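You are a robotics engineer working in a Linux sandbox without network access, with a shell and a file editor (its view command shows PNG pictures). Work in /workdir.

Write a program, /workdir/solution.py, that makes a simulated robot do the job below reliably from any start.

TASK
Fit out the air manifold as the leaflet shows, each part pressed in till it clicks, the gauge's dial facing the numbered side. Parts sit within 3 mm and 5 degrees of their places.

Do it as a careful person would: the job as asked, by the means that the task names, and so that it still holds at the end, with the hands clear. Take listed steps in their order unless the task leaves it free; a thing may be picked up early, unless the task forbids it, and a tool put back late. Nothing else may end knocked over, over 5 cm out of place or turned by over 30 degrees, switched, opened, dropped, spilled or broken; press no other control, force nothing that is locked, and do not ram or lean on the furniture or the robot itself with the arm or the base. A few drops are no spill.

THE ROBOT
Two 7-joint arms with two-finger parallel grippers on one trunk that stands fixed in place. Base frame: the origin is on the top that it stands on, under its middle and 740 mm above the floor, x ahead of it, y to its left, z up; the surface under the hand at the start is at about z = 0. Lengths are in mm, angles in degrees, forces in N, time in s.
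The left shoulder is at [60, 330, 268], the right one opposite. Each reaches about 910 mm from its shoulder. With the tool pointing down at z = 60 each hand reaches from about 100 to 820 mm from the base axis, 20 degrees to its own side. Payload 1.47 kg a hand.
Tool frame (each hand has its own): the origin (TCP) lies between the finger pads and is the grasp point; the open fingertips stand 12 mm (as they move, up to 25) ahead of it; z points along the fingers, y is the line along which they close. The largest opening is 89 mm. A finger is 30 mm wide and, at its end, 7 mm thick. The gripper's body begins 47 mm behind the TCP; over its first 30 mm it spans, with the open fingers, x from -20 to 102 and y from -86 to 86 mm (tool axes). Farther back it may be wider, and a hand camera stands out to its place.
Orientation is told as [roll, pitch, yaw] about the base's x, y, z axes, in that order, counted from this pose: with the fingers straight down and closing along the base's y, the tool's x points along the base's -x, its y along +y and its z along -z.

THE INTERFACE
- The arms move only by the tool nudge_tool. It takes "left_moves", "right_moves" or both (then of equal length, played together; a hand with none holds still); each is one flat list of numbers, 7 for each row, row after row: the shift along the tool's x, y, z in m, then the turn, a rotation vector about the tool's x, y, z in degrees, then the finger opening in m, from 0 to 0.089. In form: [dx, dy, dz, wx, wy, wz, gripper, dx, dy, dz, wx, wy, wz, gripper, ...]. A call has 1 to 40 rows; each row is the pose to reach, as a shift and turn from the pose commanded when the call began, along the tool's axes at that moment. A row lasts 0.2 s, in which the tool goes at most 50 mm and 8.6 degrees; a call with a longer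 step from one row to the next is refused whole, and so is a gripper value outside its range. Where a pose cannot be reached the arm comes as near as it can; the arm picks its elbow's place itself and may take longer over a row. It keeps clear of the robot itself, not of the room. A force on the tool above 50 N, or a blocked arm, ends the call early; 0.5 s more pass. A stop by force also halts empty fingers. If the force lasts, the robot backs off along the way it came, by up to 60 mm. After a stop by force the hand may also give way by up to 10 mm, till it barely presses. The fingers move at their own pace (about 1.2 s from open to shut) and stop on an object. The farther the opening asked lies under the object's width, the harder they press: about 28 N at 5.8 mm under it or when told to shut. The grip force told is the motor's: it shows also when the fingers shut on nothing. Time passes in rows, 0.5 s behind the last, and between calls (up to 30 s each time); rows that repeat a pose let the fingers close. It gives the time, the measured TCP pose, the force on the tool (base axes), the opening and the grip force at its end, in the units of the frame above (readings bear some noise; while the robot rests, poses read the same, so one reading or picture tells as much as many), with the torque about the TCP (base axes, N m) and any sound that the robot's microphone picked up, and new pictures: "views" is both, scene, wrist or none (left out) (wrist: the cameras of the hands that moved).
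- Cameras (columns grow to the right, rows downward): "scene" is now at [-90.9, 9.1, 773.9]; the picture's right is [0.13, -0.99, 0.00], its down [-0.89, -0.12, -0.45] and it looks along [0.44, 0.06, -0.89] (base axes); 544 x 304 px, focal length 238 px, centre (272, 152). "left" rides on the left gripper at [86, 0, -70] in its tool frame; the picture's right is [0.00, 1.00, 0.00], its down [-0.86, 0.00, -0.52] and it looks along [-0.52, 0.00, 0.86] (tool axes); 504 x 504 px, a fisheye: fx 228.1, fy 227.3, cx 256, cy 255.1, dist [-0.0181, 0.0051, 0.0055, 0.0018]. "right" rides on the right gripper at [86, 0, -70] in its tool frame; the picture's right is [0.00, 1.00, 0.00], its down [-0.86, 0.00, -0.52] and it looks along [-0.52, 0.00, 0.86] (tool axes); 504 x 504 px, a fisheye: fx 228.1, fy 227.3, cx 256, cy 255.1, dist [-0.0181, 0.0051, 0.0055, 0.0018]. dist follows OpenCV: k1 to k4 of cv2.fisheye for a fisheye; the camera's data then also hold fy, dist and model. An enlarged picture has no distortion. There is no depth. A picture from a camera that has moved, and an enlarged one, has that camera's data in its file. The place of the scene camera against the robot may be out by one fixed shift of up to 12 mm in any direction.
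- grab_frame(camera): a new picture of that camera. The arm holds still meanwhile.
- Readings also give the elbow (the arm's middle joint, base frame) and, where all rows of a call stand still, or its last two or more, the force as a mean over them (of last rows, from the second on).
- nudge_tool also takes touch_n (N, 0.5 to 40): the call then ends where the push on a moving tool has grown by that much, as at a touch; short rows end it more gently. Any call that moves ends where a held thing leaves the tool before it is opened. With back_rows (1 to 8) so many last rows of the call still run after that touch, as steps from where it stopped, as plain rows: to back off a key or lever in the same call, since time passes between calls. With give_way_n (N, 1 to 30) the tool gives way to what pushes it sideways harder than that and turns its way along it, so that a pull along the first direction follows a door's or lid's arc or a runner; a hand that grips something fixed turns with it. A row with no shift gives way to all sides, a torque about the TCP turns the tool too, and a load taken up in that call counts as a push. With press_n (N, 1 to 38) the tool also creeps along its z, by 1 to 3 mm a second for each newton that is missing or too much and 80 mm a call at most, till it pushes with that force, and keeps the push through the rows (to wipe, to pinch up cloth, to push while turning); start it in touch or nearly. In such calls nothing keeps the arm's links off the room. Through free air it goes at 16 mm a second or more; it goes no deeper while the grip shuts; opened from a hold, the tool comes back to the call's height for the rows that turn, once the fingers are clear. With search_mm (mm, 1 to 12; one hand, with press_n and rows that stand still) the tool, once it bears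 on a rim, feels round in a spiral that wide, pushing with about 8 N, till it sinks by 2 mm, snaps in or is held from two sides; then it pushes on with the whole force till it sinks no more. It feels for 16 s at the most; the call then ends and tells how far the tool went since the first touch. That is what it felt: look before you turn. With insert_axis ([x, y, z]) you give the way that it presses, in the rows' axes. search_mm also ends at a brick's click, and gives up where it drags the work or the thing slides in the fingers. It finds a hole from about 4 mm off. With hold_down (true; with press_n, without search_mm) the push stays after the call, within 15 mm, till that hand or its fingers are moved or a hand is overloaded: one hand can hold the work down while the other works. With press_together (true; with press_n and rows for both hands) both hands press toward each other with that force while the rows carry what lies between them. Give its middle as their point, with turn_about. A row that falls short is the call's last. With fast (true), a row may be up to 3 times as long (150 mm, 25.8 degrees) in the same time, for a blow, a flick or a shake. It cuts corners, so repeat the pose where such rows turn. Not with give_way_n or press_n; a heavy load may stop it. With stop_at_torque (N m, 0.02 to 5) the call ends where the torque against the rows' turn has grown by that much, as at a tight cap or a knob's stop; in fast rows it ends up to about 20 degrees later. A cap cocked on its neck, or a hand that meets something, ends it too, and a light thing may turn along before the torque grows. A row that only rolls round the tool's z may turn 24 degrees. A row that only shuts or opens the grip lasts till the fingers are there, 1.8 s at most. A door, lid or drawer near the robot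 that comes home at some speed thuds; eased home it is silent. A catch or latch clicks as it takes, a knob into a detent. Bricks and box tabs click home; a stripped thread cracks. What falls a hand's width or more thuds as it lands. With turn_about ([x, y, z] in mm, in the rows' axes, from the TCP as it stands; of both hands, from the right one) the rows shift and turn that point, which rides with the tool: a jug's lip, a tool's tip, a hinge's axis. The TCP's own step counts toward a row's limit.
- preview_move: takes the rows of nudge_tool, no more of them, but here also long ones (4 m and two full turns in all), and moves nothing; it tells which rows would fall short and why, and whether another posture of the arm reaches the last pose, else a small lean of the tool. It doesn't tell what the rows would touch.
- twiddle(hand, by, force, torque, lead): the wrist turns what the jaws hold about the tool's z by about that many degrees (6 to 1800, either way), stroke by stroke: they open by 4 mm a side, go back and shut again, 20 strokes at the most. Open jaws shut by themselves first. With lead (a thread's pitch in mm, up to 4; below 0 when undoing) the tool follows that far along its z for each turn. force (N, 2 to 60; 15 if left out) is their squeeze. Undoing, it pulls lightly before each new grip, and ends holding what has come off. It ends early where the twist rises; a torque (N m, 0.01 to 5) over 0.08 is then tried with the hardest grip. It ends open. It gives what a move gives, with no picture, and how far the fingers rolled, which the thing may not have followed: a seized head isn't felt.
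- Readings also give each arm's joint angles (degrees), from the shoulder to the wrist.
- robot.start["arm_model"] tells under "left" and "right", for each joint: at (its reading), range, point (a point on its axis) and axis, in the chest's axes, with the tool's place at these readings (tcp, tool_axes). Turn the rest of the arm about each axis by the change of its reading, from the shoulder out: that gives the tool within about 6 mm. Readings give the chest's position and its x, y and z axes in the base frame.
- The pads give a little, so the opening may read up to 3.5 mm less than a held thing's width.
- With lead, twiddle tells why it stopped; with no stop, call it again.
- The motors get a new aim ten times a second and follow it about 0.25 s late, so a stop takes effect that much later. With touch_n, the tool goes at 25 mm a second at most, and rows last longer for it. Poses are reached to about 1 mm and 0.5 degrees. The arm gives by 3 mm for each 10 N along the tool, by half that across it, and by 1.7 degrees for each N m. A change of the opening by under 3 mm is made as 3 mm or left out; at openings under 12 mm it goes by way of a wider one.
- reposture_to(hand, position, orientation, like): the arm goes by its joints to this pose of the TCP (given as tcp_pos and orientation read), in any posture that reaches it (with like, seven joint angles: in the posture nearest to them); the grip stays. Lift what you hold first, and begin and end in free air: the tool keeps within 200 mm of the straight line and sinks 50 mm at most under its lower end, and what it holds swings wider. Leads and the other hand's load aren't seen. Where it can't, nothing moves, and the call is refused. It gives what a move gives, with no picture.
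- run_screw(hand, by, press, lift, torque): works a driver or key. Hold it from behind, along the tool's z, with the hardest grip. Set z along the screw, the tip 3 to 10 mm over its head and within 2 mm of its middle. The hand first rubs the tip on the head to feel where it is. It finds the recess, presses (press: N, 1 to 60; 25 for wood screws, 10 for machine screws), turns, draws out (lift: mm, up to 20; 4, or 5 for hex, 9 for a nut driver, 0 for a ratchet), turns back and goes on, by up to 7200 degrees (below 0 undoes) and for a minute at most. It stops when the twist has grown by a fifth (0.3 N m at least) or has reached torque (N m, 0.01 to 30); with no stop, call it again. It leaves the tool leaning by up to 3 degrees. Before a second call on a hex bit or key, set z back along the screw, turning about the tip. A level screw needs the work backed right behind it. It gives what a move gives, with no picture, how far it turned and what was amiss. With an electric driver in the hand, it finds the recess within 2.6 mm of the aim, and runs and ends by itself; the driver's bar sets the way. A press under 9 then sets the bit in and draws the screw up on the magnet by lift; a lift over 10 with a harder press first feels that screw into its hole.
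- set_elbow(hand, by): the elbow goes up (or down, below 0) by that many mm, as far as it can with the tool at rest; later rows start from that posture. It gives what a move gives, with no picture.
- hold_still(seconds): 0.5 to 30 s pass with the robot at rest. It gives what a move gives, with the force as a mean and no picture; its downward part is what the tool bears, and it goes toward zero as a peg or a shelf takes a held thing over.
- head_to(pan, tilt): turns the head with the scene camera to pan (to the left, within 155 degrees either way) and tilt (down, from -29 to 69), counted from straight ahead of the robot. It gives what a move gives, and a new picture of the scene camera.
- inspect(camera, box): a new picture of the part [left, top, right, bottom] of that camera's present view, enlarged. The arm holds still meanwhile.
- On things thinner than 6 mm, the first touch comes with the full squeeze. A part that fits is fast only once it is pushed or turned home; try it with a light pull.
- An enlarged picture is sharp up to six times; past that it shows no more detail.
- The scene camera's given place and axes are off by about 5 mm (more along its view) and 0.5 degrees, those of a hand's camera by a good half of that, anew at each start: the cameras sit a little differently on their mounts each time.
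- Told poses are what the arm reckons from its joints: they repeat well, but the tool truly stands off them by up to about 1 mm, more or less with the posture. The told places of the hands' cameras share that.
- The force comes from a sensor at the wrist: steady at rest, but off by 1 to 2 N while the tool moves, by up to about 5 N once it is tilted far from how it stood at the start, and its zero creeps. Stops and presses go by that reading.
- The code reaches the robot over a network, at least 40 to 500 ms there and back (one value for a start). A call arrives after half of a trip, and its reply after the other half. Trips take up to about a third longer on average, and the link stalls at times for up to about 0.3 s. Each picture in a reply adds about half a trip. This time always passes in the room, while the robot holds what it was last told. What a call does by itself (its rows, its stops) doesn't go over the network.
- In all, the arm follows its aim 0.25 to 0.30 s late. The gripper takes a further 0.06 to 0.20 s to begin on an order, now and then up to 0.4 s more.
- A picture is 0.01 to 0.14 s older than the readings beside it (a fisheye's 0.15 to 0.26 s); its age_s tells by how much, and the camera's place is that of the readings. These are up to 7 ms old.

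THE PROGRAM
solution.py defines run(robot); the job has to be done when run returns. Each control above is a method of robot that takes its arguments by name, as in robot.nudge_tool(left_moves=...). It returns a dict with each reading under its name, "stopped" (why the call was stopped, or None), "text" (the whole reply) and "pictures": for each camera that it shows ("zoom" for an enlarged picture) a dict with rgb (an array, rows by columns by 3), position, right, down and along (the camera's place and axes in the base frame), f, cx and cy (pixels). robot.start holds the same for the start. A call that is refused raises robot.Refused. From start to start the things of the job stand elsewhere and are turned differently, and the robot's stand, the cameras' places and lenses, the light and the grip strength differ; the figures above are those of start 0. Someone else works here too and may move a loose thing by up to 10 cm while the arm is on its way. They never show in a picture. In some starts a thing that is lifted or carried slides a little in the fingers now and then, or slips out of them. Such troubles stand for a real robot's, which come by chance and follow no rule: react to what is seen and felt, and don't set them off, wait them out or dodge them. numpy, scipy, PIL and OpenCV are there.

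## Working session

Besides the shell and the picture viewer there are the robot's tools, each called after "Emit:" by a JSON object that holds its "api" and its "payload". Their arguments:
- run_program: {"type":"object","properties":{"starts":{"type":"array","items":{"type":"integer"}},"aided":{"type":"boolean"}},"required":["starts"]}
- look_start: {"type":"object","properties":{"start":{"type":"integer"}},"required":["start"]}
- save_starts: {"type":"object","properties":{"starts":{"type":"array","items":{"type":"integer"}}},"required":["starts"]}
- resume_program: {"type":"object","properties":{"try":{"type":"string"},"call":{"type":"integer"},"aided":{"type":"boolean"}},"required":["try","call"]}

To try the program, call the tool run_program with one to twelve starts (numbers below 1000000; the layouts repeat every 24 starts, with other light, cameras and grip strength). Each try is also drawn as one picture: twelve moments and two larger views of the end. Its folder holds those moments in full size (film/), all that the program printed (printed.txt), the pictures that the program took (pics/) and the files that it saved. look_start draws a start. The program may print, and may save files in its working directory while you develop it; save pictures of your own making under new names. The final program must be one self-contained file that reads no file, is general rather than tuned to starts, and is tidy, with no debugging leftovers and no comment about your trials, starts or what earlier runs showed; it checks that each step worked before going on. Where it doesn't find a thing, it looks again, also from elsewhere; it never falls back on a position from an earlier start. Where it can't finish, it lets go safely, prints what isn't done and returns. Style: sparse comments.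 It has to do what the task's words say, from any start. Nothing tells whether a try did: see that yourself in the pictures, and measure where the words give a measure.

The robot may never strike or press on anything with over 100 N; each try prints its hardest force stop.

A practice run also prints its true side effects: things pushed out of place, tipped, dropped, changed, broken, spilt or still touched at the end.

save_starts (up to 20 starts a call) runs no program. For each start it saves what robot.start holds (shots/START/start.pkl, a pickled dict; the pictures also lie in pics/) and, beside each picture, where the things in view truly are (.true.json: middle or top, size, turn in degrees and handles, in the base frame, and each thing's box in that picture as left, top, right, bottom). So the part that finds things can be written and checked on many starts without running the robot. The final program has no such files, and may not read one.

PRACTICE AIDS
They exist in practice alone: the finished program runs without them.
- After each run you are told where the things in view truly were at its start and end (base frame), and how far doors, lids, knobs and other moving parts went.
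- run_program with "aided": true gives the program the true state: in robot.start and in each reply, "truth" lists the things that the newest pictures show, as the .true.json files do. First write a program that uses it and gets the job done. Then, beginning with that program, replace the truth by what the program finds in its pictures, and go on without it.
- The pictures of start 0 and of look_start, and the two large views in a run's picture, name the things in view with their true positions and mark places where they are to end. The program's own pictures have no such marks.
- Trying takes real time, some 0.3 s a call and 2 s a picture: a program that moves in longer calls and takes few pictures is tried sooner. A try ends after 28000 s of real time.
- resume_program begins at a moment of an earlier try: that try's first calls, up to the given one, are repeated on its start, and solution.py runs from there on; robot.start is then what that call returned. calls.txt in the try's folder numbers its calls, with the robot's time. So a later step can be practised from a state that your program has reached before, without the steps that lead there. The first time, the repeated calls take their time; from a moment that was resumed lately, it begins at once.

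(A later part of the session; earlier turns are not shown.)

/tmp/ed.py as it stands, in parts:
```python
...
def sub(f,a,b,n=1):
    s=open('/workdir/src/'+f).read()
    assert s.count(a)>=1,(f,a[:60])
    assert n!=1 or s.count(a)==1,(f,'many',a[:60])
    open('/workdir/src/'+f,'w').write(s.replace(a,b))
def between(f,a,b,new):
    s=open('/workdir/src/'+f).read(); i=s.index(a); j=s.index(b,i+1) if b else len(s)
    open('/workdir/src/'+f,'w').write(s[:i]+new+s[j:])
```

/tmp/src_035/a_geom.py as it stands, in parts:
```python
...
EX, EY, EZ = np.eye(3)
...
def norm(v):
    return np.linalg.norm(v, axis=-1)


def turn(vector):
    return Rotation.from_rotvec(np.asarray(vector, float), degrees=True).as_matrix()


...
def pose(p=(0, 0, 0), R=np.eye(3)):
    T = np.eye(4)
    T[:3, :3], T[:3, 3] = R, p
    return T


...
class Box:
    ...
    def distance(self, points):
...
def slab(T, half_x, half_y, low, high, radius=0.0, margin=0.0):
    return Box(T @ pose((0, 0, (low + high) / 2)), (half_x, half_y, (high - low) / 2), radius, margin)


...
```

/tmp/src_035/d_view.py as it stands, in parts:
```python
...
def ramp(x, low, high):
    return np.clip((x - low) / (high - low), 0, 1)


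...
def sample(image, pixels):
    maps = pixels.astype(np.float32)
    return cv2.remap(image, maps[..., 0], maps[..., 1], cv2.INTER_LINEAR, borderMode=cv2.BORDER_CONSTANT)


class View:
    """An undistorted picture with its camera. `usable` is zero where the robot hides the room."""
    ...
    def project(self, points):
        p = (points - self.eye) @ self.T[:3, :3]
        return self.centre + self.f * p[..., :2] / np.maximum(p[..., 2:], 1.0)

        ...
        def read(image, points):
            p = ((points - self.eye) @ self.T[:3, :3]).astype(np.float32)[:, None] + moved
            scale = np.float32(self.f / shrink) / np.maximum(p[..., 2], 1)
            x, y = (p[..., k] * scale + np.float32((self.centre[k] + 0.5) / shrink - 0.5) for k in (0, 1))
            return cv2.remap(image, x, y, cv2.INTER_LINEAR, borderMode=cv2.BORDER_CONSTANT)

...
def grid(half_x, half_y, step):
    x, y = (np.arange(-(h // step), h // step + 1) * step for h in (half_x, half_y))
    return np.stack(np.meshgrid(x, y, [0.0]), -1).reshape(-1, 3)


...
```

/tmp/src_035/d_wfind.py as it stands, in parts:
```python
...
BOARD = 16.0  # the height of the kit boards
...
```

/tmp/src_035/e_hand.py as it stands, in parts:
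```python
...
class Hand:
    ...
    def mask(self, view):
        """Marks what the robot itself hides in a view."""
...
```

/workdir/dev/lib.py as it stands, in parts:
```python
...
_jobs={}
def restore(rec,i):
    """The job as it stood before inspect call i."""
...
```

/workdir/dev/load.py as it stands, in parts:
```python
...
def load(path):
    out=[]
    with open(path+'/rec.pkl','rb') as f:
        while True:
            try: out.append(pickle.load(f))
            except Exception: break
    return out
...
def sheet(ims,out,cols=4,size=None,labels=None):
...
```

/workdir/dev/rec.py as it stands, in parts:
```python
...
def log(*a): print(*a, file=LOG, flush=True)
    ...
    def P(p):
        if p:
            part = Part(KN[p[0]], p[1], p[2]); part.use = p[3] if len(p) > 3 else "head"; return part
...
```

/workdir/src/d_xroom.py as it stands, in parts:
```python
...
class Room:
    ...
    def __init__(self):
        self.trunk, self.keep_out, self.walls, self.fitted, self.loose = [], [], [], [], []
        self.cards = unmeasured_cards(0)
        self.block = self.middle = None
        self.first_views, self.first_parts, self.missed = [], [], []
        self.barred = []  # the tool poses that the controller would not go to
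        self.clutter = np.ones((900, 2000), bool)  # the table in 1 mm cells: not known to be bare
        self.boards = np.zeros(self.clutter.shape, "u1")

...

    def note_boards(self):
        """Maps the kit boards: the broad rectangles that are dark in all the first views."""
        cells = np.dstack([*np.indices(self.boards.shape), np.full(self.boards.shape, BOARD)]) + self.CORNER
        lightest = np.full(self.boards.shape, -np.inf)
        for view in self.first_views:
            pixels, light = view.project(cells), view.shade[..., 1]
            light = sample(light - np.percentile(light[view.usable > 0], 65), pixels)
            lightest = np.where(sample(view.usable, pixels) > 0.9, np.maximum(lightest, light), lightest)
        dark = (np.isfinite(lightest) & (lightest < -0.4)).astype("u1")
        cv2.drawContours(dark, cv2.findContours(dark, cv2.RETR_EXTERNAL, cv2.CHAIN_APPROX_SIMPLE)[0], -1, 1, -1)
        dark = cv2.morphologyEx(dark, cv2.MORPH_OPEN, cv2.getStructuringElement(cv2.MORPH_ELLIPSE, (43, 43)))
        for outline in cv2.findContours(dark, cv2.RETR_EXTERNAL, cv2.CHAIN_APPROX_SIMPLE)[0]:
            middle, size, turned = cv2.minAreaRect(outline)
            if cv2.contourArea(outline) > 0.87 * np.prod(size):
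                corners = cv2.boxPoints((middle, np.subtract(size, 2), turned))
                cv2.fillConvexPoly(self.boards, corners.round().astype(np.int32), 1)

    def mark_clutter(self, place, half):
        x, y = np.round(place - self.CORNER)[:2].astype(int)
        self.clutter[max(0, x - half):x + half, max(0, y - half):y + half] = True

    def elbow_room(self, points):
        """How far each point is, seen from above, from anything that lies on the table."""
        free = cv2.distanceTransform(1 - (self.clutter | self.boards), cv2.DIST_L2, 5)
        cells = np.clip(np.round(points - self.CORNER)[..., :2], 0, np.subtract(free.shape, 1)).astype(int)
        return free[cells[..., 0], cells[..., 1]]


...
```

```bash
cd /workdir; cat src/d_view.py src/d_wfind.py; cat /tmp/q4.py; cat dev/lib.py
```

```text
# ---------------------------------------------------------------- pictures

# Hue and its spread, and the least saturation, of each coloured paint against the bare table.
HUES = {BRASS: (70, 12, 0.2), BLUE: (-116, 14, 0.2), ORANGE: (37, 11, 0.35), YELLOW: (80, 7, 0.6),
        BRONZE: (57, 7, 0.5), RED: (9, 10, 0.4)}


def ramp(x, low, high):
    return np.clip((x - low) / (high - low), 0, 1)


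def blur(image, sigma):
    return cv2.GaussianBlur(image, (0, 0), sigma)


def sample(image, pixels):
    maps = pixels.astype(np.float32)
    return cv2.remap(image, maps[..., 0], maps[..., 1], cv2.INTER_LINEAR, borderMode=cv2.BORDER_CONSTANT)


class View:
    """An undistorted picture with its camera. `usable` is zero where the robot hides the room."""

    def __init__(self, picture, correction=np.eye(4), tint=None):
        turned = np.column_stack([picture[key] for key in ("right", "down", "along")])
        self.T = correction @ pose(picture["position"], turned)
        self.eye, self.f = self.T[:3, 3], picture["f"]
        self.centre = np.array([picture["cx"], picture["cy"]]) - 0.5
        self.rgb = picture["rgb"]
        self.shade = blur(np.log(self.rgb.astype(np.float32) + 12), 0.7)
        self.chroma = -np.diff(self.shade, axis=2)
        self.usable = np.pad(np.ones(np.subtract(self.rgb.shape[:2], 6), np.float32), 3)
        self.tint = self._commonest_tint() if tint is None else tint
        self._maps = {}

    def _commonest_tint(self):
        chroma = blur(self.chroma, 2)[::4, ::4][self.rgb[::4, ::4, 1] > 60]
        tint = np.median(chroma, 0)
        for width in (0.1, 0.05, 0.03, 0.02, 0.02):
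            tint = np.average(chroma, 0, np.exp(-(norm(chroma - tint) / width) ** 2) + 1e-9)
        return tint.astype(np.float32)

    def project(self, points):
        p = (points - self.eye) @ self.T[:3, :3]
        return self.centre + self.f * p[..., :2] / np.maximum(p[..., 2:], 1.0)

    def on_level(self, pixels, height):
        rays = np.concatenate([(pixels - self.centre) / self.f, np.ones_like(pixels[..., :1])], -1) @ self.T[:3, :3].T
        return self.eye + rays * (height - self.eye[2]) / np.minimum(rays[..., 2:], -1e-3)

    def grain(self, point):
        """The size of a pixel at that point, in mm."""
        return np.dot(point - self.eye, self.T[:3, 2]) / self.f

    def sees(self, points):
        column, row = np.clip(self.project(points).round(), 0, np.subtract(self.usable.shape[::-1], 1)).astype(int).T
        return self.usable[row, column] > 0.5

    def outline(self, points):
        """A mask of the convex hull of the points."""
        hull = cv2.convexHull(np.clip(self.project(points), -3000, 3000).round().astype(np.int32))
        return cv2.fillConvexPoly(np.zeros(self.usable.shape, "u1"), hull, 1) > 0

    def hide(self, spheres):
        ring = heading(np.arange(0, 360, 30))
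        for *middle, radius in spheres:
            if np.dot(middle - self.eye, self.T[:3, 2]) > radius and norm(middle - self.eye) > 1.2 * radius:
                facing = axes(middle - self.eye, self.T[:3, 0] + 0.1 * self.T[:3, 1])
                self.usable[self.outline(middle + radius * ring @ facing.T)] = 0

    def maps(self, point, step):
        """Maps shrunk to suit a search in steps of so many mm: the sharp edges, and how well each paint fits."""
        shrink = max(1, int(round(0.7 * step / self.grain(point))))
        if shrink not in self._maps:
            def reduced(image):
                return cv2.resize(image, None, fx=1 / shrink, fy=1 / shrink, interpolation=cv2.INTER_AREA)

            sharp = self.shade - 0.8 * blur(self.shade, 2.5)
            gx, gy = cv2.Sobel(sharp, -1, 1, 0) / 8, cv2.Sobel(sharp, -1, 0, 1) / 8
            edges = blur(np.dstack([(gx * gx - gy * gy).sum(2), 2 * (gx * gy).sum(2)]), 1.0)
            edges = reduced(blur(edges / (norm(edges)[..., None] + 0.0008), 0.3 * shrink))
            edges *= 1.3 / (norm(edges)[..., None] + 0.3)
            u, v = np.moveaxis(reduced(self.chroma) - self.tint, -1, 0)
            hue, saturation = np.degrees(np.arctan2(v, u)), np.hypot(u, v)
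            light = reduced(self.shade[..., 1])
            light = light - np.median(light)
            paints = {paint: np.exp(-((hue - mean) / spread) ** 4) * ramp(saturation, 0.6 * least, least)
                      for paint, (mean, spread, least) in HUES.items()}
            glare = ramp(reduced(self.rgb[..., :2].max(2).astype(np.float32)), 235, 250) * (u < 0.2)
            paints[BRASS] = np.maximum(paints[BRASS] * ramp(saturation, 1.0, 0.7), 0.8 * glare)
            grey = ramp(saturation, 0.25, 0.12)
            span = int(13 / (shrink * self.grain(point)))
            disc = cv2.getStructuringElement(cv2.MORPH_ELLIPSE, (2 * span + 1, 2 * span + 1))
            streak = cv2.morphologyEx(blur(np.clip(-v, 0, 0.08), 1.0), cv2.MORPH_TOPHAT, disc)
            brighter = ramp(cv2.dilate(light, np.ones((span // 4 * 2 + 1,) * 2)) - blur(light, span + 1), -0.05, 0.12)
            paints[STEEL] = grey * ramp(streak, 0.012, 0.035) * brighter
            paints[BLACK], paints[PAPER] = grey * ramp(light, 0, -0.3), grey * ramp(light, -0.3, 0)
            usable = reduced(self.usable)
            self._maps[shrink] = (shrink, np.dstack([edges * usable[..., None], usable]),
                                  {paint: (fit * usable).astype(np.float32) for paint, fit in paints.items()})
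        return self._maps[shrink]

    def sharp_edges(self):
        """The pixels on edges that are too sharp to be shadows."""
        fine = blur(self.shade, 0.8)
        slope = np.sqrt((cv2.Sobel(fine, -1, 1, 0) ** 2 + cv2.Sobel(fine, -1, 0, 1) ** 2).mean(2)) / 8
        crest = slope - blur(slope, 4) > max(0.008, 2.2 * np.median(slope))
        _, labels, stats, _ = cv2.connectedComponentsWithStats((crest & (self.usable > 0)).astype("u1"))
        return (stats[:, cv2.CC_STAT_AREA] > 12)[labels] & (labels > 0)

    def normals(self, points, along):
        return unit(self.project(points + 0.05 * along) - self.project(points))[:, ::-1] * (1, -1)

    def scores(self, bodies, T, offsets, step, count=90):
        """How well the shape fits at each offset from the pose, for offsets that lie `step` mm apart."""
        shrink, edge_map, paint_maps = self.maps(T[:3, 3] + offsets.mean(0), step)
        edges, along, spots, paints = features(bodies, T, self.eye - offsets.mean(0))
        moved = (offsets @ self.T[:3, :3]).astype(np.float32)

        def read(image, points):
            p = ((points - self.eye) @ self.T[:3, :3]).astype(np.float32)[:, None] + moved
            scale = np.float32(self.f / shrink) / np.maximum(p[..., 2], 1)
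            x, y = (p[..., k] * scale + np.float32((self.centre[k] + 0.5) / shrink - 0.5) for k in (0, 1))
            return cv2.remap(image, x, y, cv2.INTER_LINEAR, borderMode=cv2.BORDER_CONSTANT)

        few = np.linspace(0, len(edges) - 1, min(count, len(edges))).astype(int)
        nx, ny = self.normals(edges[few] + offsets.mean(0), along[few]).T.astype(np.float32)
        found = read(edge_map, edges[few])
        seen = np.maximum(found[..., 2].mean(0), 0.6)
        edge = ((nx * nx - ny * ny) @ found[..., 0] + (2 * nx * ny) @ found[..., 1]) / len(few) / seen
        around = heading(np.arange(0, 360, 20)) @ self.T[:3, :3].T
        beyond = edges[(edges @ around.T).argmax(0)] + 5 * around
        colour = 1.0
        for paint in set(paints):
            points = spots[paints == paint]
            fit = read(paint_maps[paint], points[::len(points) // 20 + 1]).mean(0) / seen
            if paint not in (BLACK, PAPER):
                fit = fit * (1 - read(paint_maps[paint], beyond).mean(0))
            colour = colour * (0.05 + 0.95 * np.minimum(fit, 1)) ** (len(points) / len(spots))
        return (0.7 * edge + 0.3) * colour

    def nearest_edges(self, points, along, reach):
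        """Looks across each expected edge for a step in the picture: its pixel, the way across, and a weight."""
        pixels, across = self.project(points), self.normals(points, along)
        offsets = np.linspace(-1, 1, 41) * (2 * reach + 2)
        lines = pixels[:, None] + across[:, None] * offsets[:, None]
        forward, aside = 0.7 * across[:, None], across[:, None, ::-1] * (1, -1)
        step = norm(np.mean([sample(self.shade, lines + s * aside + forward)
                             - sample(self.shade, lines + s * aside - forward) for s in (-1.5, 0, 1.5)], 0))
        before, here, after = step[:, :-2], step[:, 1:-1], step[:, 2:]
        merit = ((here > before) & (here >= after)) * here ** 2 / (here ** 2 + 0.003)
        merit = merit * np.exp(-0.5 * (offsets[1:-1] / reach) ** 2)
        best = (np.arange(len(points)), merit.argmax(1))
        between = 0.5 * (before - after)[best] / np.minimum(before + after - 2 * here, -1e-6)[best]
        found = offsets[1:-1][best[1]] + np.clip(between, -1, 1) * (offsets[1] - offsets[0])
        return pixels + across * found[:, None], across, merit[best]


def nudged(T, change, centre):
    """Shifts a pose by change[:3] and turns it by change[3:] about the centre."""
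    R = turn(change[3:])
    return pose(centre + change[:3] + R @ (T[:3, 3] - centre), R @ T[:3, :3])


def refine(views, bodies, T, freedom, reach=1.2, centre=EZ * 15):
    """Pulls a shape's edges onto the pictures' edges. `freedom` has a row for each way that it may move:
    a shift and turn that would be no surprise. Returns the pose and the share of its edges that were found."""
    start, centre, amounts = T, apply(T, centre), np.zeros(len(freedom))
    for window in np.geomspace(reach, 0.15, 8):
        matches = []
        for view in views:
            edges, along, _, _ = features(bodies, T, view.eye)
            seen = view.sees(edges)
            if seen.sum() > np.clip(0.15 * len(seen), 8, 40):
                width = max(window / view.grain(centre), 0.8)
                pixels, across, merit = view.nearest_edges(edges[seen], along[seen], width)
                matches.append((view, apply(inverse(T), edges[seen]), pixels, across * (merit / width)[:, None], merit))
        if not matches:
            return T, 0.0

        def misses(a):
            P = nudged(start, a @ freedom, centre)
            return np.concatenate([((v.project(apply(P, p)) - u) * n).sum(1) for v, p, u, n, _ in matches])

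        base = misses(amounts)
        J = np.column_stack([(misses(amounts + 0.01 * e) - base) / 0.01 for e in np.eye(len(amounts))])
        amounts = amounts - np.linalg.solve(J.T @ J + np.eye(len(amounts)), J.T @ base + amounts)
        T = nudged(start, amounts @ freedom, centre)
    return T, float(np.concatenate([m[-1] for m in matches]).mean())


def grid(half_x, half_y, step):
    x, y = (np.arange(-(h // step), h // step + 1) * step for h in (half_x, half_y))
    return np.stack(np.meshgrid(x, y, [0.0]), -1).reshape(-1, 3)


def search(view, bodies, poses, offsets, step, count=1):
    """The best few placings of a shape, as (score, pose), that lie apart from each other."""
    scores = np.array([np.concatenate([view.scores(bodies, T, some, step) for some in
                                       np.array_split(offsets, len(offsets) // 20000 + 1)]) for T in poses])
    best = []
    for _ in range(count):
        i, k = np.unravel_index(scores.argmax(), scores.shape)
        best.append((float(scores[i, k]), shifted(poses[i], offsets[k])))
        alike = [np.trace(T[:3, :3].T @ poses[i][:3, :3]) > 2.9 for T in poses]
        scores[np.ix_(alike, norm(offsets - offsets[k]) < 1.6 * step)] = -1
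    return best


# ---------------------------------------------------------------- finding things

BOARD = 16.0  # the height of the kit boards
RESTING, FALLEN, LEANING = range(3)  # which poses a search tries


def headings(kind, rest, step):
    """The rest pose turned all ways that look different."""
    alike = abs(rest[2, 2]) > 0.99 and kind is not GAUGE
    return [pose(R=turn(EZ * yaw)) @ rest for yaw in ([0] if alike else np.arange(0, 360, step))]


def promising(view, paint, area, step, tile=50):
    """Tiles of the places on the table that show both the paint and sharp edges."""
    shrink, edges, paints = view.maps(area.mean(0), step)
    pixels = (view.project(area + 10 * EZ)[:, None] + 0.5) / shrink - 0.5
    spread = max(4, 6 / (shrink * view.grain(area.mean(0))))
    colour, busy = (np.concatenate([sample(image, some)[:, 0] for some in np.array_split(pixels, 8) if len(some)])
                    for image in (blur(paints[paint], spread), blur(norm(edges[..., :2]), spread)))
    area = area[(colour > (0.45 if paint == STEEL else 0.12)) & (busy > 0.2)]
    tiles = np.round(area[:, :2] / tile) @ (1, 1000)
    return [area[tiles == t] for t in np.unique(tiles) if (tiles == t).sum() * step ** 2 > 30]


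def fit(views, kind, poses, freedom):
    """Refines each pose and returns the best as a part."""
    fits = [refine(views, kind.bodies, T, np.diag(freedom), centre=kind.middle) for T in poses]
    return Part(kind, *max(fits, key=lambda f: f[1]))


def close_fit(views, kind, poses, freedom):
    """Like `fit`, but a doubtful result is tried again, tipped in all directions."""
    part = fit(views, kind, poses, freedom)
    if part.score > 0.75:
        return part
    top = part.middle() + EZ * 0.8 * (part.middle()[2] - part.lowest())
    poses = [nudged(part.T, np.r_[0, 0, 0, 13 * heading(towards)], top) for towards in range(0, 360, 45)]
    tipped = fit(views, kind, poses, (2, 2, 1, 6, 6, 4))
    log("   tipped", round(part.score, 2), round(tipped.score, 2))  #DEV
    return tipped if tipped.score > max(part.score + 0.1, 0.5) else part


def leanings(kind):
    """The ways in which a part may lean on something."""
    poses = [lying(tilt, 0, kind.length / 2, roll) for tilt in range(20, 161, 20)
             for roll in ((-120, -90, -60, 60, 90, 120) if kind is GAUGE else (0,))]
    return [shifted(T, -EZ * apply(T, kind.skin)[:, 2].min()) for T in poses]


def spot(view, kind, area, step, effort):
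    """Whatever looks like this kind of part within an area of the table."""
    rests = leanings(kind) if effort == LEANING else kind.rests + kind.upsets * (effort == FALLEN)
    freedom = (3, 3, 3, 6, 6, 6) if effort == LEANING else (3, 3, 1, 3, 3, 6)
    mark = kind.skin[np.abs(kind.skin[:, 2] - (12 if kind is GAUGE else 0.7 * kind.length)) < 5].mean(0)
    parts = []
    for tile in promising(view, kind.paint, area, step):
        for rest in rests:
            poses = [shifted(T, -apply(T, mark) * (1, 1, 0)) for T in headings(kind, rest, 6 * step)]
            high = apply(rest, mark)[2]
            levels = (0.0, BOARD) if effort == FALLEN and high < 20 else (0.0,)
            offsets = np.vstack([view.on_level(view.project(tile + 10 * EZ), high + z) - high * EZ for z in levels])
            found = [(score, T) for score, T in search(view, kind.bodies, poses, offsets, step, 6) if score > 0.2]
            while found:
                score, first = found[0]
                middle = apply(first, kind.middle)
                same = [norm(apply(T, kind.middle) - middle) < 12 for _, T in found]
                tries = [T for (_, T), s in zip(found, same) if s][:3]
                if kind is HOSE_TAIL:
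                    tries += [nudged(T, np.r_[0, 0, 0, 0, 0, 180], middle) for T in tries]
                part = fit([view], kind, tries, freedom)
                if 1.5 < angle(part.T[:3, 2], EZ) < 10 and part.score > 0.3:
                    part = max(part, fit([view], kind, [straightened(part, 10)], freedom), key=lambda p: p.score)
                part.T = shifted(part.T, unit(view.eye - middle) * max(0, -part.lowest()))
                part.coarse, part.fine = score, part.score  #DEV
                part.score *= np.sqrt(score) * (0.93 if effort == LEANING else 1)
                part.resting = any(rest is T for T in kind.rests) and middle[2] < apply(rest, kind.middle)[2] + 1
                parts.append(part)
                found = [f for f, s in zip(found, same) if not s]
    kept, taken = [], np.zeros(view.usable.shape, np.float32)
    for part in sorted(parts, key=lambda p: -p.score):
        skin = apply(part.T, kind.skin)
        if sample(taken, view.project(skin)[None]).mean() < 0.3:
            kept.append(part)
            taken[view.outline(skin)] = 1
    return kept


def held_pose(view, part, width, offsets, settle, rise, up):
    """The pose of a held part, which may have slid or turned between the pads; all is told in the tool frame.
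    `settle` puts a supposed pose at its height, and `rise` is the doubt about that height."""
    kind, before, grip = part.kind, part.T, EZ * (tip_depth(width) - 6)
    step, held = norm(offsets[1] - offsets[0]), apply(inverse(before), grip)
    firm, loose = np.diag([1, 1, rise, 0.3, 0.3, 1]), np.diag([1, 1, rise, 1.5, 3.6, 1])
    poses = [settle(nudged(before, np.r_[0, 0, 0, tilt * EY], grip)) for tilt in range(-32, 33, 4)]
    slides = np.arange(-8, 8.1, step)[:, None] * up * (1, 0, 1)
    tries = [(T, firm) for _, T in search(view, kind.bodies, [settle(before)], offsets, step, 4)]
    tries += [(settle(T), firm) for T in (before, search(view, kind.bodies, [before], slides, step)[0][1])]
    tries += [(T, loose) for _, T in search(view, kind.bodies, poses, offsets, step, 5)]
    fits = [refine([view], kind.bodies, T, freedom, centre=held) for T, freedom in tries]
    heights = [apply(inverse(T), features(kind.bodies, T, view.eye).edges)[:, 2] for T, _ in fits]
    shown = np.array([1 + np.sum(z < (34 if kind is GAUGE else 99)) for z in heights])  # a dial tells no tilt
    merits = (np.array([score for _, score in fits]) - 0.2) * shown / shown.max()
    for i, (T, _) in enumerate(fits):
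        shift = apply(T, held) - grip
        merits[i] -= 0.004 * norm(shift) + min(0.018 * norm(np.cross(shift, up)), 0.1)
        merits[i] -= min(0.012 * angle(T[:3, 2], before[:3, 2]), 0.05)
    T, score = fits[merits.argmax()]
    log("in hand", kind.name, apply(T, kind.middle) - part.middle(), turn_vector(T[:3, :3] @ before[:3, :3].T), round(score, 2), np.round(np.array(merits) * 100).astype(int))  #DEV
    return T if score > 0.36 else settle(before)


def distinct(parts):
    """Of the parts that were seen at the same place, only the best fitting."""
    kept = []
    for part in sorted(parts, key=lambda p: -p.score):
        if all(min(box.distance(part.middle()) for box in k.kind.boxes(k.T)) > 2 for k in kept):
            kept.append(part)
    return kept


def straightened(part, within=4.0):
    """The pose of a part, set exactly upright if it stands nearly so."""
    axis = part.T[:3, 2] * np.sign(part.T[2, 2])
    if angle(axis, EZ) > within:
        return part.T
    top = apply(part.T, EZ * part.kind.length * (part.T[2, 2] > 0) * 0.8)
    return nudged(part.T, np.r_[0, 0, 0, turn_vector(swing(axis, EZ))], top)


def flat(T):
    return pose(T[:3, 3] * (1, 1, 0), turn(EZ * yaw_of(T[:3, 0])))


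def block_places(view):
    """Rough poses of the block in a distant view, the likeliest first."""
    area = grid(240, 640, 5) + (330, 0, 0)
    found = []
    for tile in promising(view, RED, area, 5, 200):
        offsets = view.on_level(view.project(tile + 10 * EZ), BLOCK_TOP) - BLOCK_TOP * EZ
        found += search(view, BLOCK, [pose(R=turn(EZ * yaw)) for yaw in range(0, 180, 4)], offsets, 5)
    return sorted(found, key=lambda f: -f[0])


def fit_block(view, near, half, bodies=BLOCK):
    """The block's pose and score in a close view, searched around a rough pose."""
    poses = [near @ pose(R=turn(EZ * yaw)) for yaw in np.arange(-(half // 5), half // 5 + 1) * 1.5]
    T = search(view, bodies, poses, grid(half, half, 2), 2)[0][1]
    fits = [refine([view], bodies, T @ pose(R=turn(EZ * flip)), np.diag([3, 3, 4, 0.5, 0.5, 2]), 3, EZ * BLOCK_TOP)
            for flip in (0, 180)]
    return max(fits, key=lambda f: f[1])


def calibrate(sightings):
    """How each camera truly sits on its gripper, and where the block is, from (hand, tool pose, view, block pose)."""
    marks = np.array([(x, y, BLOCK_TOP) for x in (-80, 0, 80) for y in (-15, 15)], float)
    names = sorted({name for name, *_ in sightings})
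    first = flat(sightings[0][3])

    def unpack(x):
        corrections = {name: nudged(np.eye(4), c, CAMERA[:3, 3]) for name, c in zip(names, x[3:].reshape(-1, 6))}
        return corrections, nudged(first, np.r_[x[:2], 0, 0, 0, x[2]], first[:3, 3])

    def misses(x):
        corrections, block = unpack(x)
        apart = [(view.project(apply(tool @ inverse(corrections[name]) @ inverse(tool) @ block, marks))
                  - view.project(apply(seen, marks))).ravel() * view.grain(block[:3, 3]) / 0.3
                 for name, tool, view, seen in sightings]
        return np.concatenate(apart + [(x[3:].reshape(-1, 6) / (3, 3, 3, 0.4, 0.4, 0.4)).ravel()])

    return unpack(least_squares(misses, np.zeros(3 + 6 * len(names)), loss="soft_l1", f_scale=3).x)


def stereo(a, b, size=560, f=230.0):
    """The points in space that two views, a short way apart, agree on."""
    along = unit(b.eye - a.eye)
    facing = axes(a.T[:3, 2] - along * (a.T[:3, 2] @ along), along)
    rays = np.dstack([*(np.mgrid[:size, :size][::-1] - size / 2) / f, np.ones((size, size))]) @ facing.T
    images, usable = [], []
    for view in (a, b):
        pixels = view.project(view.eye + 100 * rays)
        grey = sample(view.shade.mean(2), pixels)
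        images.append(np.clip((blur(grey, 0.8) - blur(grey, 4)) * 400, -128, 127))
        usable.append(cv2.erode(sample(view.usable, pixels), np.ones((15, 15))) > 0.9)
    matcher = cv2.StereoSGBM_create(20, 64, 7, 200, 800, 1, 0, 25, 30, 1)
    shift = matcher.compute(*(np.pad(image + 128, ((0, 0), (84, 0))).astype("u1") for image in images))[:, 84:] / 16
    columns = np.clip(np.arange(size) - shift, 0, size - 1).round().astype(int)
    own, twin = images[0], np.take_along_axis(images[1], columns, 1)
    good = (shift > 20) & usable[0] & np.take_along_axis(usable[1], columns, 1)
    good &= blur(np.abs(cv2.Sobel(own, -1, 1, 0)), 1.5) > 64
    good &= blur(own * twin, 3) > 0.85 * np.sqrt(blur(own * own, 3) * blur(twin * twin, 3))
    return a.eye + rays[good] * (f * norm(b.eye - a.eye) / shift[good])[:, None]


def standing_cards(points):
    """A box for each broad, tall thing among the points, reaching down to the table and back behind its face."""
    points = points[(points[:, 2] > 55) & (points[:, 0] > 380) & (np.abs(points[:, :2]) < 1200).all(1)]
    cells = tuple((points[:, :2] // 10 + 120).astype(int).T)
    count = np.zeros((241, 241), np.float32)
    np.add.at(count, cells, 1)
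    labels = cv2.connectedComponents(cv2.dilate((count > 5).astype("u1"), np.ones((3, 3))))[1]
    boxes = []
    for label in range(1, labels.max() + 1):
        own = face = points[labels[cells] == label]
        if (count[labels == label] > 5).sum() < 30:
            continue
        for _ in range(5):
            middle, normal = face.mean(0), np.linalg.eigh(np.cov(face.T))[1][:, 0]
            off = np.abs((own - middle) @ normal)
            face = own[off < max(3 * np.median(off), 5)]
        normal = normal * np.sign(normal[2] - normal[0])
        T = pose(middle, axes(normal, np.cross(EZ, normal)))
        left, right = np.percentile(apply(inverse(T), face)[:, 0], (0.2, 99.8))
        foot = -middle[2] / max(T[2, 1], 0.3)
        boxes.append(slab(T @ pose(((left + right) / 2, foot + 140, 0)), (right - left) / 2 + 4, 165, -150, 3))
    return boxes
exec(open('/workdir/dev/lib.py').read())
import time
ims=[]
for run in ('034_start24','034_start25','034_start26','034_start27','034_start28','034_start29','034_start31','034_start32','034_start33','034_start34','036_start15','036_start17'):
    rec=load('runs/'+run)
    idx=[i for i,(n,k,r,s) in enumerate(rec) if n=='inspect' and not isinstance(r,str) and s['rounds']==1][:6]
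    acc=np.zeros((500,1000,3)); w=np.zeros((500,1000,1))+1e-6; views=[]
    for i in idx:
        job,hand,v=restore(rec,i); hand.mask(v); m=round(job.room.middle); views.append(v)
        X,Y=np.mgrid[530:30:-1,500:-500:-1]; P=np.dstack([X,Y+m,0*X+16.0])
        px=v.project(P); u=sample(v.usable,px)*np.exp(-(norm(P[...,:2]-v.eye[:2])/120)**2)
        acc+=sample(v.rgb,px)*u[...,None]; w+=u[...,None]*1.0
    job.room.first_views=views; t=time.time(); job.room.note_boards(); t=time.time()-t
    im=(acc/w).clip(0,255).astype('u1'); B=job.room.boards[X+150,Y+m+800].copy()
    cs=cv2.findContours(B,0,2)[0]; cv2.drawContours(im,cs,-1,(0,255,0),1)
    print(run,round(t,1),[tuple(np.round(cv2.minAreaRect(c)[1]).astype(int).tolist())+(round(cv2.minAreaRect(c)[2]%90,1),) for c in cs])
    cv2.putText(im,f'{run}',(3,14),0,0.5,(255,255,0)); ims.append(cv2.resize(im,None,fx=0.6,fy=0.6,interpolation=cv2.INTER_AREA))
    _jobs.clear()
sheet(ims,'/tmp/b.png',3)
import sys; sys.path.insert(0,'/workdir/dev')
from load import *
src(globals())
def overlay(v,bodies,T,crop=None,zoom=1,im=None):
    f=features(bodies,T,v.eye); im=v.rgb if im is None else im
    c=v.project(f.edges.mean(0)); o=np.zeros(2)
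    if crop:
        o=np.round(c-crop); im=cv2.getRectSubPix(v.rgb,(2*crop,2*crop),tuple(o+crop-0.5))
    im=cv2.resize(im,None,fx=zoom,fy=zoom,interpolation=cv2.INTER_CUBIC)
    for u,s in zip(v.project(f.edges),v.sees(f.edges)):
        cv2.circle(im,tuple(np.round(((u-o+0.5)*zoom-0.5)*8).astype(int)),8,(0,255,0) if s else (255,0,255),-1,cv2.LINE_AA,3)
    return im
def log(*a): print(*a)
def true(*a): return ""
import traceback
KN={k.name:k for k in KINDS}
class Fake:
    class Refused(Exception): pass
    def __init__(s,rec,i=0): s.rec=rec; s.i=i; s.start=dec(rec[0][2])
    def __getattr__(s,n):
        def f(**k):
            s.i+=1
            if s.i>=len(s.rec) or s.rec[s.i][0]!=n: raise StopIteration(f'{s.i} wanted {n}')
            r=s.rec[s.i][2]
            if isinstance(r,str): raise s.Refused(r)
            return dec(r)
        return f
_jobs={}
def restore(rec,i):
    """The job as it stood before inspect call i."""
    if id(rec) not in _jobs: _jobs[id(rec)]=Job(Fake(rec))
    job=_jobs[id(rec)]; job.robot.i=i-1; s=rec[i][3]; r=job.room
    P=lambda p: p and Part(KN[p[0]],p[1],p[2])
    r.block,r.middle=s['block'],s['middle']; r.fitted=[(KN[k],n) for k,n in s['fitted']]; r.loose=[P(p) for p in s['loose']]
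    r.cards=[Box(*c) for c in s['cards']]; r.clutter=cv2.imdecode(s['clutter'],-1)>0
    for h in job.hands:
        h.__dict__.update(s['hands'][h.name]); h.load=P(h.load)
    hand=job.hands[HANDS.index(rec[i][1]['camera'])]
    return job,hand,View(dec(rec[i][2])['pictures']['zoom'],hand.T@hand.correction@inverse(hand.T),hand.tint)
```

```bash
cd /workdir; cat > /tmp/q5.py <<'EOF'
exec(open('/workdir/dev/lib.py').read())
import pickle
out={}
for run in ('034_start24','034_start25','034_start26','034_start27','034_start28','034_start29','034_start31','034_start32','034_start33','034_start34','036_start15','036_start17'):
    rec=load('runs/'+run)
    idx=[i for i,(n,k,r,s) in enumerate(rec) if n=='inspect' and not isinstance(r,str) and s['rounds']==1][:6]
    views=[]
    for i in idx:
        job,hand,v=restore(rec,i); hand.mask(v); views.append((dict(rgb=v.rgb,T=v.T,f=v.f,centre=v.centre,usable=v.usable,tint=v.tint)))
    out[run]=(job.room.middle,job.room.block,views)
    _jobs.clear()
pickle.dump(out,open('/tmp/firstviews.pkl','wb'))
EOF
time python3 /tmp/q5.py
cat > /tmp/q6.py <<'EOF'
exec(open('/workdir/dev/lib.py').read())
import pickle
D=pickle.load(open('/tmp/firstviews.pkl','rb'))
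def mk(d):
    v=View(dict(rgb=d['rgb'],right=d['T'][:3,0],down=d['T'][:3,1],along=d['T'][:3,2],position=d['T'][:3,3],f=d['f'],cx=d['centre'][0]+.5,cy=d['centre'][1]+.5),tint=d['tint']); v.usable=d['usable']; return v
if __name__=='__main__':
  ims=[]
  for run in ('034_start24','036_start15'):
    m,block,vs=D[run]
    for d in vs:
        v=mk(d); X,Y=np.mgrid[530:30:-1,500:-500:-1]; P=np.dstack([X,Y+m,0*X+16.0]); px=v.project(P)
        im=(sample(v.rgb,px)*(0.4+0.6*sample(v.usable,px))[...,None]).astype('u1'); ims.append(cv2.resize(im,None,fx=0.55,fy=0.55,interpolation=cv2.INTER_AREA))
  sheet(ims,'/tmp/b.png',3)
EOF
python3 /tmp/q6.py
```

```text
real	0m12.867s
user	0m11.672s
sys	0m1.096s
```

View /tmp/b.png

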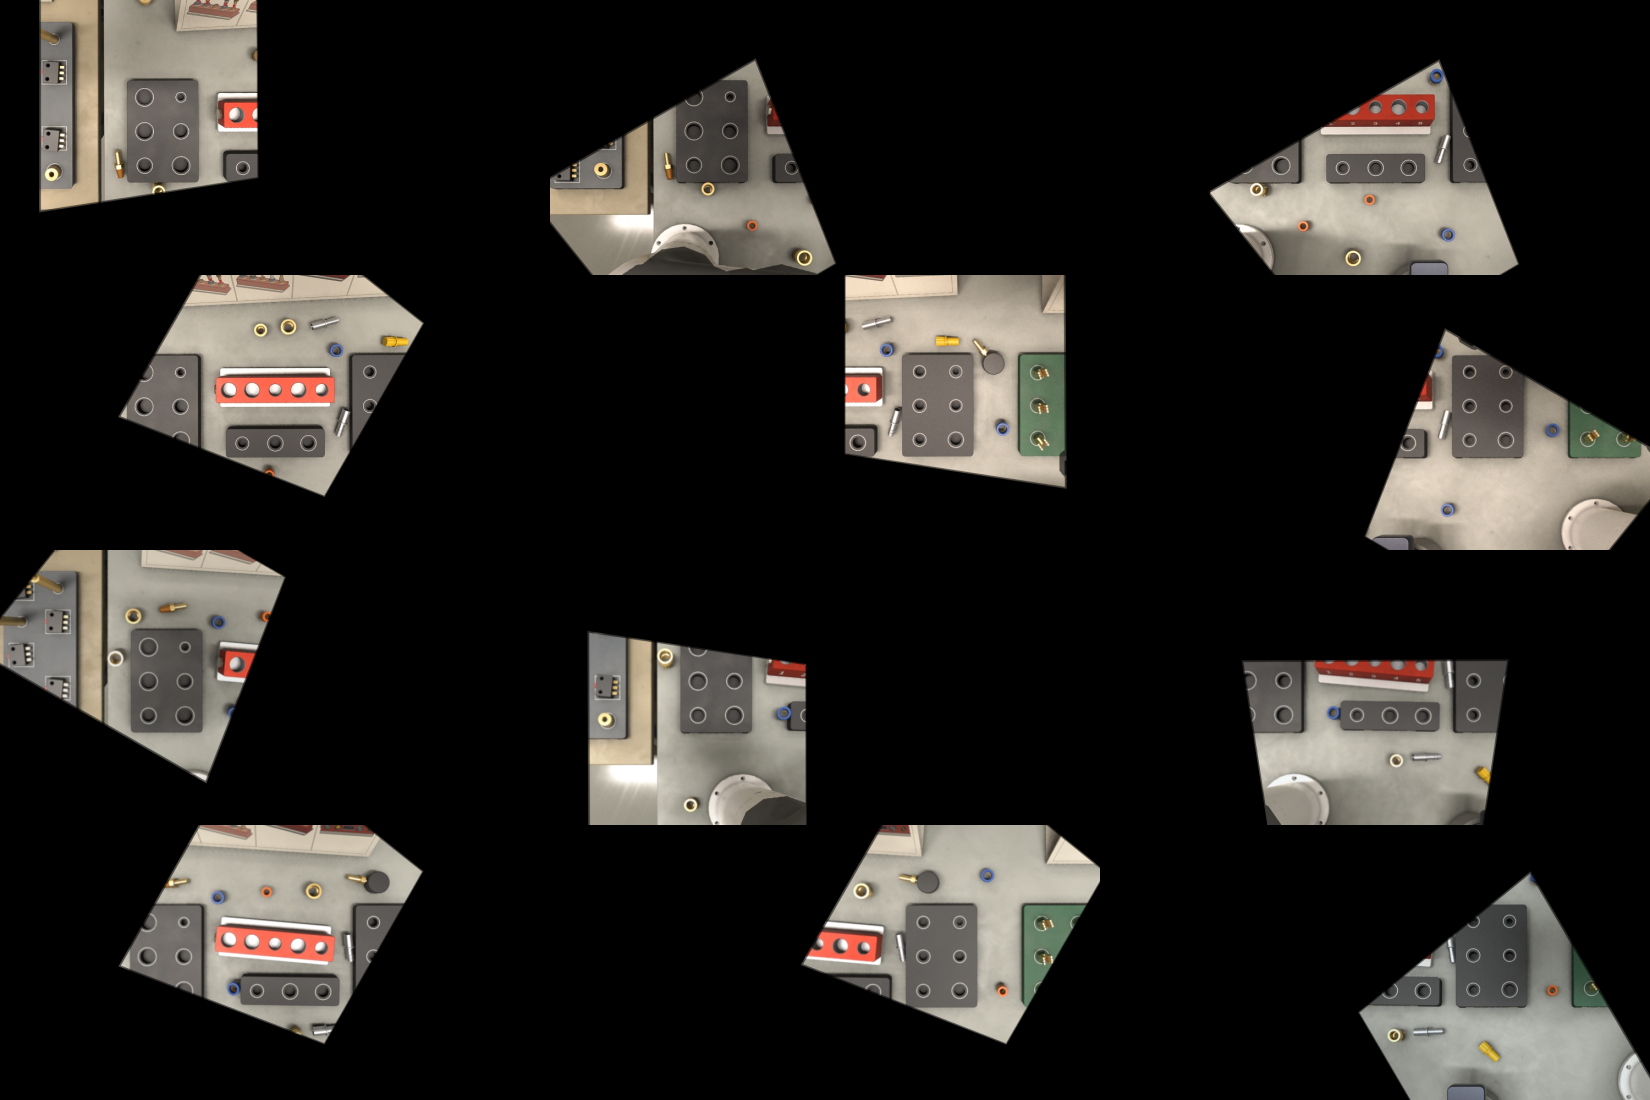

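```bash
cd /workdir; cat > /tmp/q7.py <<'EOF'
__name__='x'
exec(open('/tmp/q6.py').read())
ims=[]
for run in D:
    m,block,vs=D[run]
    X,Y=np.mgrid[530:30:-1,500:-500:-1]; P=np.dstack([X,Y+m,0*X+16.0])
    L=np.full(X.shape,-np.inf)
    for d in vs:
        v=mk(d); px=v.project(P); l=v.shade[...,1]; l=sample(l-np.percentile(l[v.usable>0],65),px)
        L=np.where(sample(v.usable,px)>0.9,np.maximum(L,l),L)
    im=np.clip((np.nan_to_num(L,neginf=-3)+1.2)*170,0,255).astype('u1'); im=np.dstack([im]*3); im[(L<-0.4)&np.isfinite(L),0]=160
    ims.append(cv2.resize(im,None,fx=0.55,fy=0.55,interpolation=cv2.INTER_AREA))
sheet(ims,'/tmp/b.png',3)
EOF
python3 /tmp/q7.py
```

```text
(no output)
```

View /tmp/b.png

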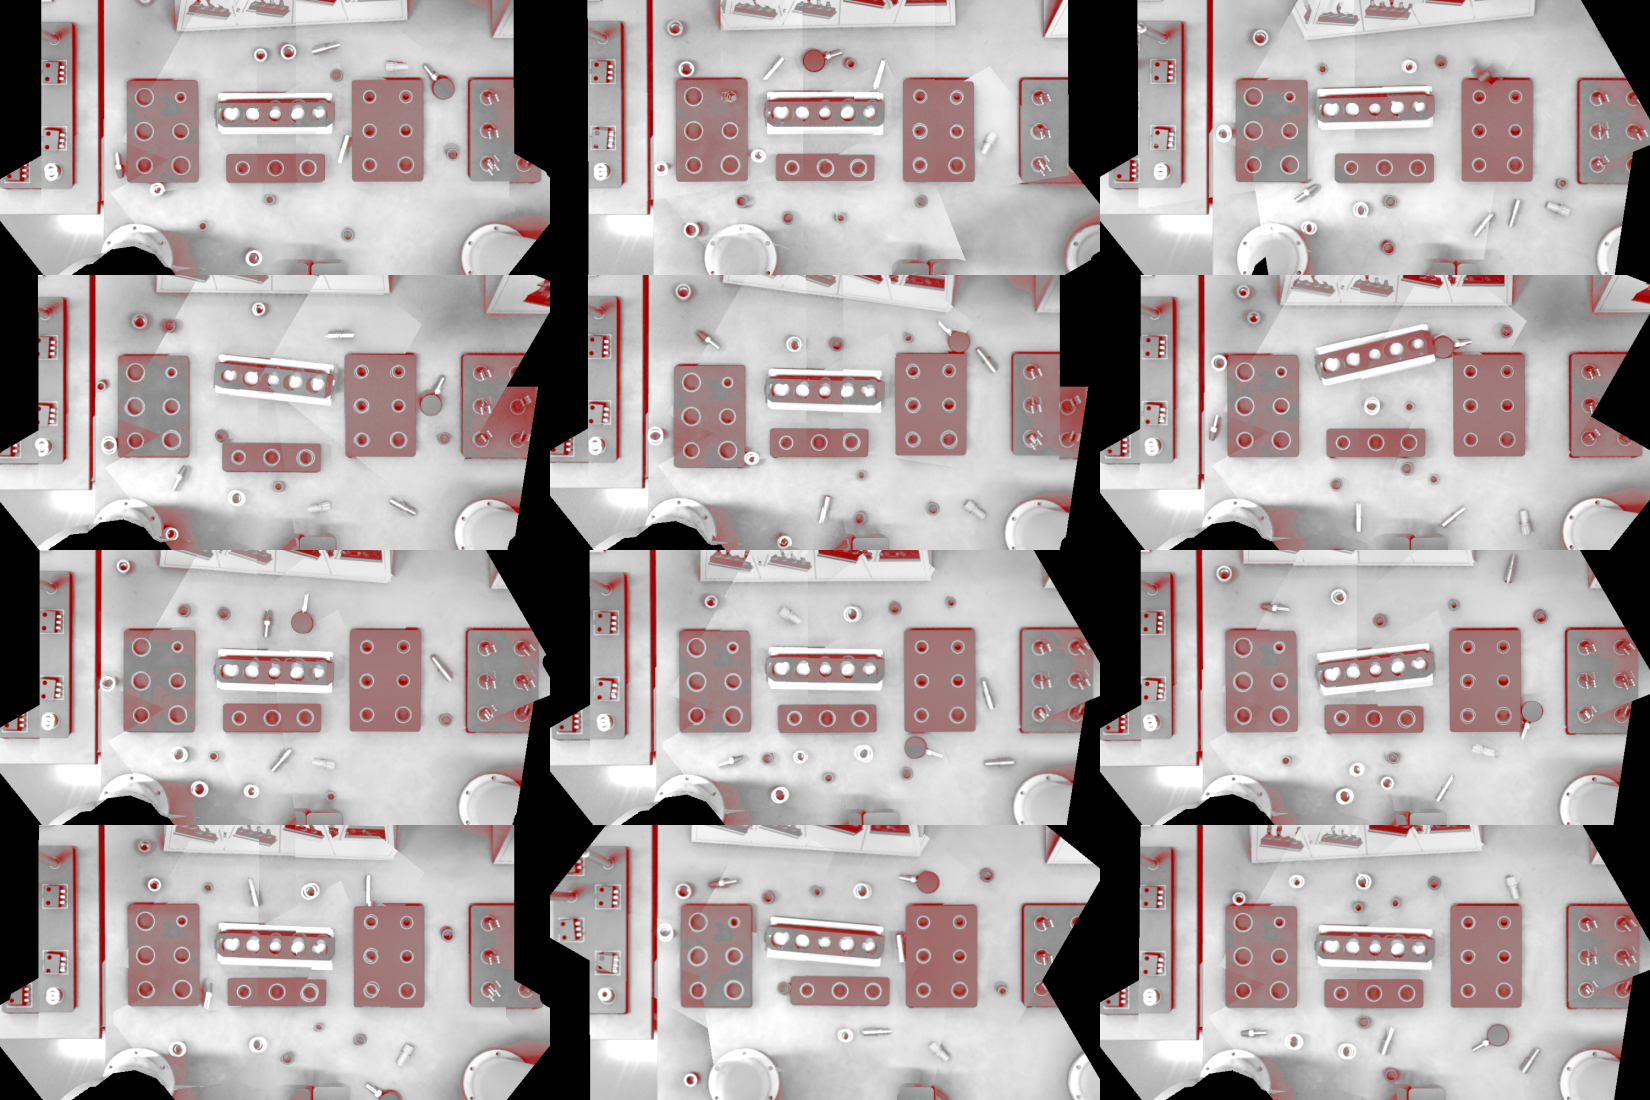

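```bash
cd /workdir; cat dev/ed.py; cat > /tmp/e3.py <<'EOF'
exec(open('/workdir/dev/ed.py').read())
between('d_xroom.py','    def note_boards(self):','    def mark_clutter(', '''    def note_boards(self):
        """Maps the kit boards, which are darker than the table in all the first views."""
        cells = np.dstack([*np.indices(self.boards.shape), np.full(self.boards.shape, BOARD)]) + self.CORNER
        dark = np.ones(self.boards.shape, np.float32)
        for view in self.first_views:
            pixels, light = view.project(cells), view.shade[..., 1]
            shade = sample(ramp(light - np.percentile(light[view.usable > 0], 65), -0.1, -0.5), pixels)
            dark = np.where(sample(view.usable, pixels) > 0.9, np.minimum(dark, shade), dark)
        around = grid(110, 110, 1).reshape(221, 221, 3).transpose(1, 0, 2)
        for half in BOARDS:
            outlines = [slab(pose(R=turn(EZ * yaw)), *half, -50, 50, 3).distance(around) for yaw in range(-3, 4)]
            rims = [-np.sign(d) * (np.abs(np.abs(d) - 2.5) < 2) for d in outlines]
            rims = [(rim > 0) / np.sum(rim > 0) - (rim < 0) / np.sum(rim < 0) for rim in rims]
            contrast = np.array([cv2.filter2D(dark, -1, rim) for rim in rims])[:, 110:-110, 110:-110]
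            best, x, y = np.unravel_index(contrast.argmax(), contrast.shape)
            log("board", half, best - 3, x + 110 + self.CORNER[0], y + 110 + self.CORNER[1], contrast.max().round(2))  #DEV
            if contrast.max() > 0.5:
                self.boards[x:x + 221, y:y + 221] |= outlines[best] < -0.5
                dark[self.boards] = 0

''')
sub('d_xroom.py','self.boards = np.zeros(self.clutter.shape, "u1")','self.boards = np.zeros(self.clutter.shape, bool)')
sub('d_xroom.py','cv2.distanceTransform(1 - (self.clutter | self.boards), cv2.DIST_L2, 5)','cv2.distanceTransform((~(self.clutter | self.boards)).astype("u1"), cv2.DIST_L2, 5)')
sub('d_wfind.py','BOARD = 16.0  # the height of the kit boards','BOARDS, BOARD = ((93, 65), (93, 65), (26, 90)), 16.0  # the half sizes of the kit boards, and their height')
EOF
python3 /tmp/e3.py
cat > /tmp/q8.py <<'EOF'
__name__='x'
exec(open('/tmp/q6.py').read())
import time
ims=[]
for run in D:
    m,block,vs=D[run]; m=round(m)
    X,Y=np.mgrid[460:150:-1,330:-330:-1]; P=np.dstack([X,Y+m,0*X+16.0])
    acc=np.zeros(X.shape+(3,)); w=np.zeros(X.shape+(1,))+1e-9
    r=Room(); r.first_views=[mk(d) for d in vs]
    for v in r.first_views:
        px=v.project(P); u=sample(v.usable,px)*np.exp(-(norm(P[...,:2]-v.eye[:2])/90)**2)
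        acc+=sample(v.rgb,px)*u[...,None]; w+=u[...,None]
    t=time.time(); r.note_boards(); print(run,time.time()-t)
    im=(acc/w).clip(0,255).astype('u1'); B=r.boards[X+150,Y+m+800].astype('u1')
    cv2.drawContours(im,cv2.findContours(B,0,2)[0],-1,(0,255,0),1); ims.append(im)
sheet(ims,'/tmp/b.png',3)
EOF
python3 /tmp/q8.py; grep -h -i "board\|tray\|kit" shots/*/*scene.true.json 2>/dev/null | head -3; ls shots | head -30
```

```text
import re
def sub(f,a,b,n=1):
    s=open('/workdir/src/'+f).read()
    assert s.count(a)>=1,(f,a[:60])
    assert n!=1 or s.count(a)==1,(f,'many',a[:60])
    open('/workdir/src/'+f,'w').write(s.replace(a,b))
def between(f,a,b,new):
    s=open('/workdir/src/'+f).read(); i=s.index(a); j=s.index(b,i+1) if b else len(s)
    open('/workdir/src/'+f,'w').write(s[:i]+new+s[j:])
board (93, 65) 0 294.0 -130.0 0.75
board (93, 65) 0 292.0 279.0 0.66
board (26, 90) 0 225.0 74.0 0.92
034_start24 2.8952558040618896
board (93, 65) 0 294.0 -31.0 0.75
board (93, 65) 0 295.0 381.0 0.7
board (26, 90) 0 226.0 175.0 0.77
034_start25 2.6849424839019775
board (93, 65) 0 294.0 -80.0 0.78
board (93, 65) 0 292.0 330.0 0.65
board (26, 90) 0 225.0 125.0 0.86
034_start26 2.690290927886963
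board (93, 65) 0 292.0 283.0 0.7
board (93, 65) 0 294.0 -129.0 0.69
board (26, 90) 0 198.0 69.0 0.85
034_start27 2.697324752807617
board (93, 65) 0 296.0 -127.0 0.81
board (93, 65) 0 273.0 275.0 0.69
board (26, 90) 0 225.0 76.0 0.9
034_start28 2.5030157566070557
board (93, 65) 0 294.0 -131.0 0.75
board (93, 65) 0 293.0 280.0 0.71
board (26, 90) 0 225.0 75.0 0.87
034_start29 2.698894739151001
board (93, 65) 0 294.0 -130.0 0.85
board (93, 65) 0 292.0 281.0 0.7
board (26, 90) 0 225.0 76.0 0.89
034_start31 2.641206979751587
board (93, 65) 0 296.0 -130.0 0.74
board (93, 65) 0 292.0 279.0 0.74
board (26, 90) 0 224.0 75.0 0.89
034_start32 2.7018024921417236
board (93, 65) 0 292.0 279.0 0.74
board (93, 65) 1 294.0 -128.0 0.73
board (26, 90) 0 223.0 74.0 0.81
034_start33 2.604250431060791
board (93, 65) 0 293.0 -132.0 0.76
board (93, 65) 0 295.0 278.0 0.7
board (26, 90) 0 227.0 72.0 0.84
034_start34 2.5167603492736816
board (93, 65) 0 292.0 -29.0 0.76
board (93, 65) 0 293.0 380.0 0.65
board (26, 90) -1 229.0 156.0 0.84
036_start15 2.4471843242645264
board (93, 65) 0 293.0 -129.0 0.77
board (93, 65) 0 291.0 279.0 0.73
board (26, 90) 0 224.0 74.0 0.88
036_start17 2.635563611984253
0
1
10
11
2
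3
4
5
6
7
8
9
```

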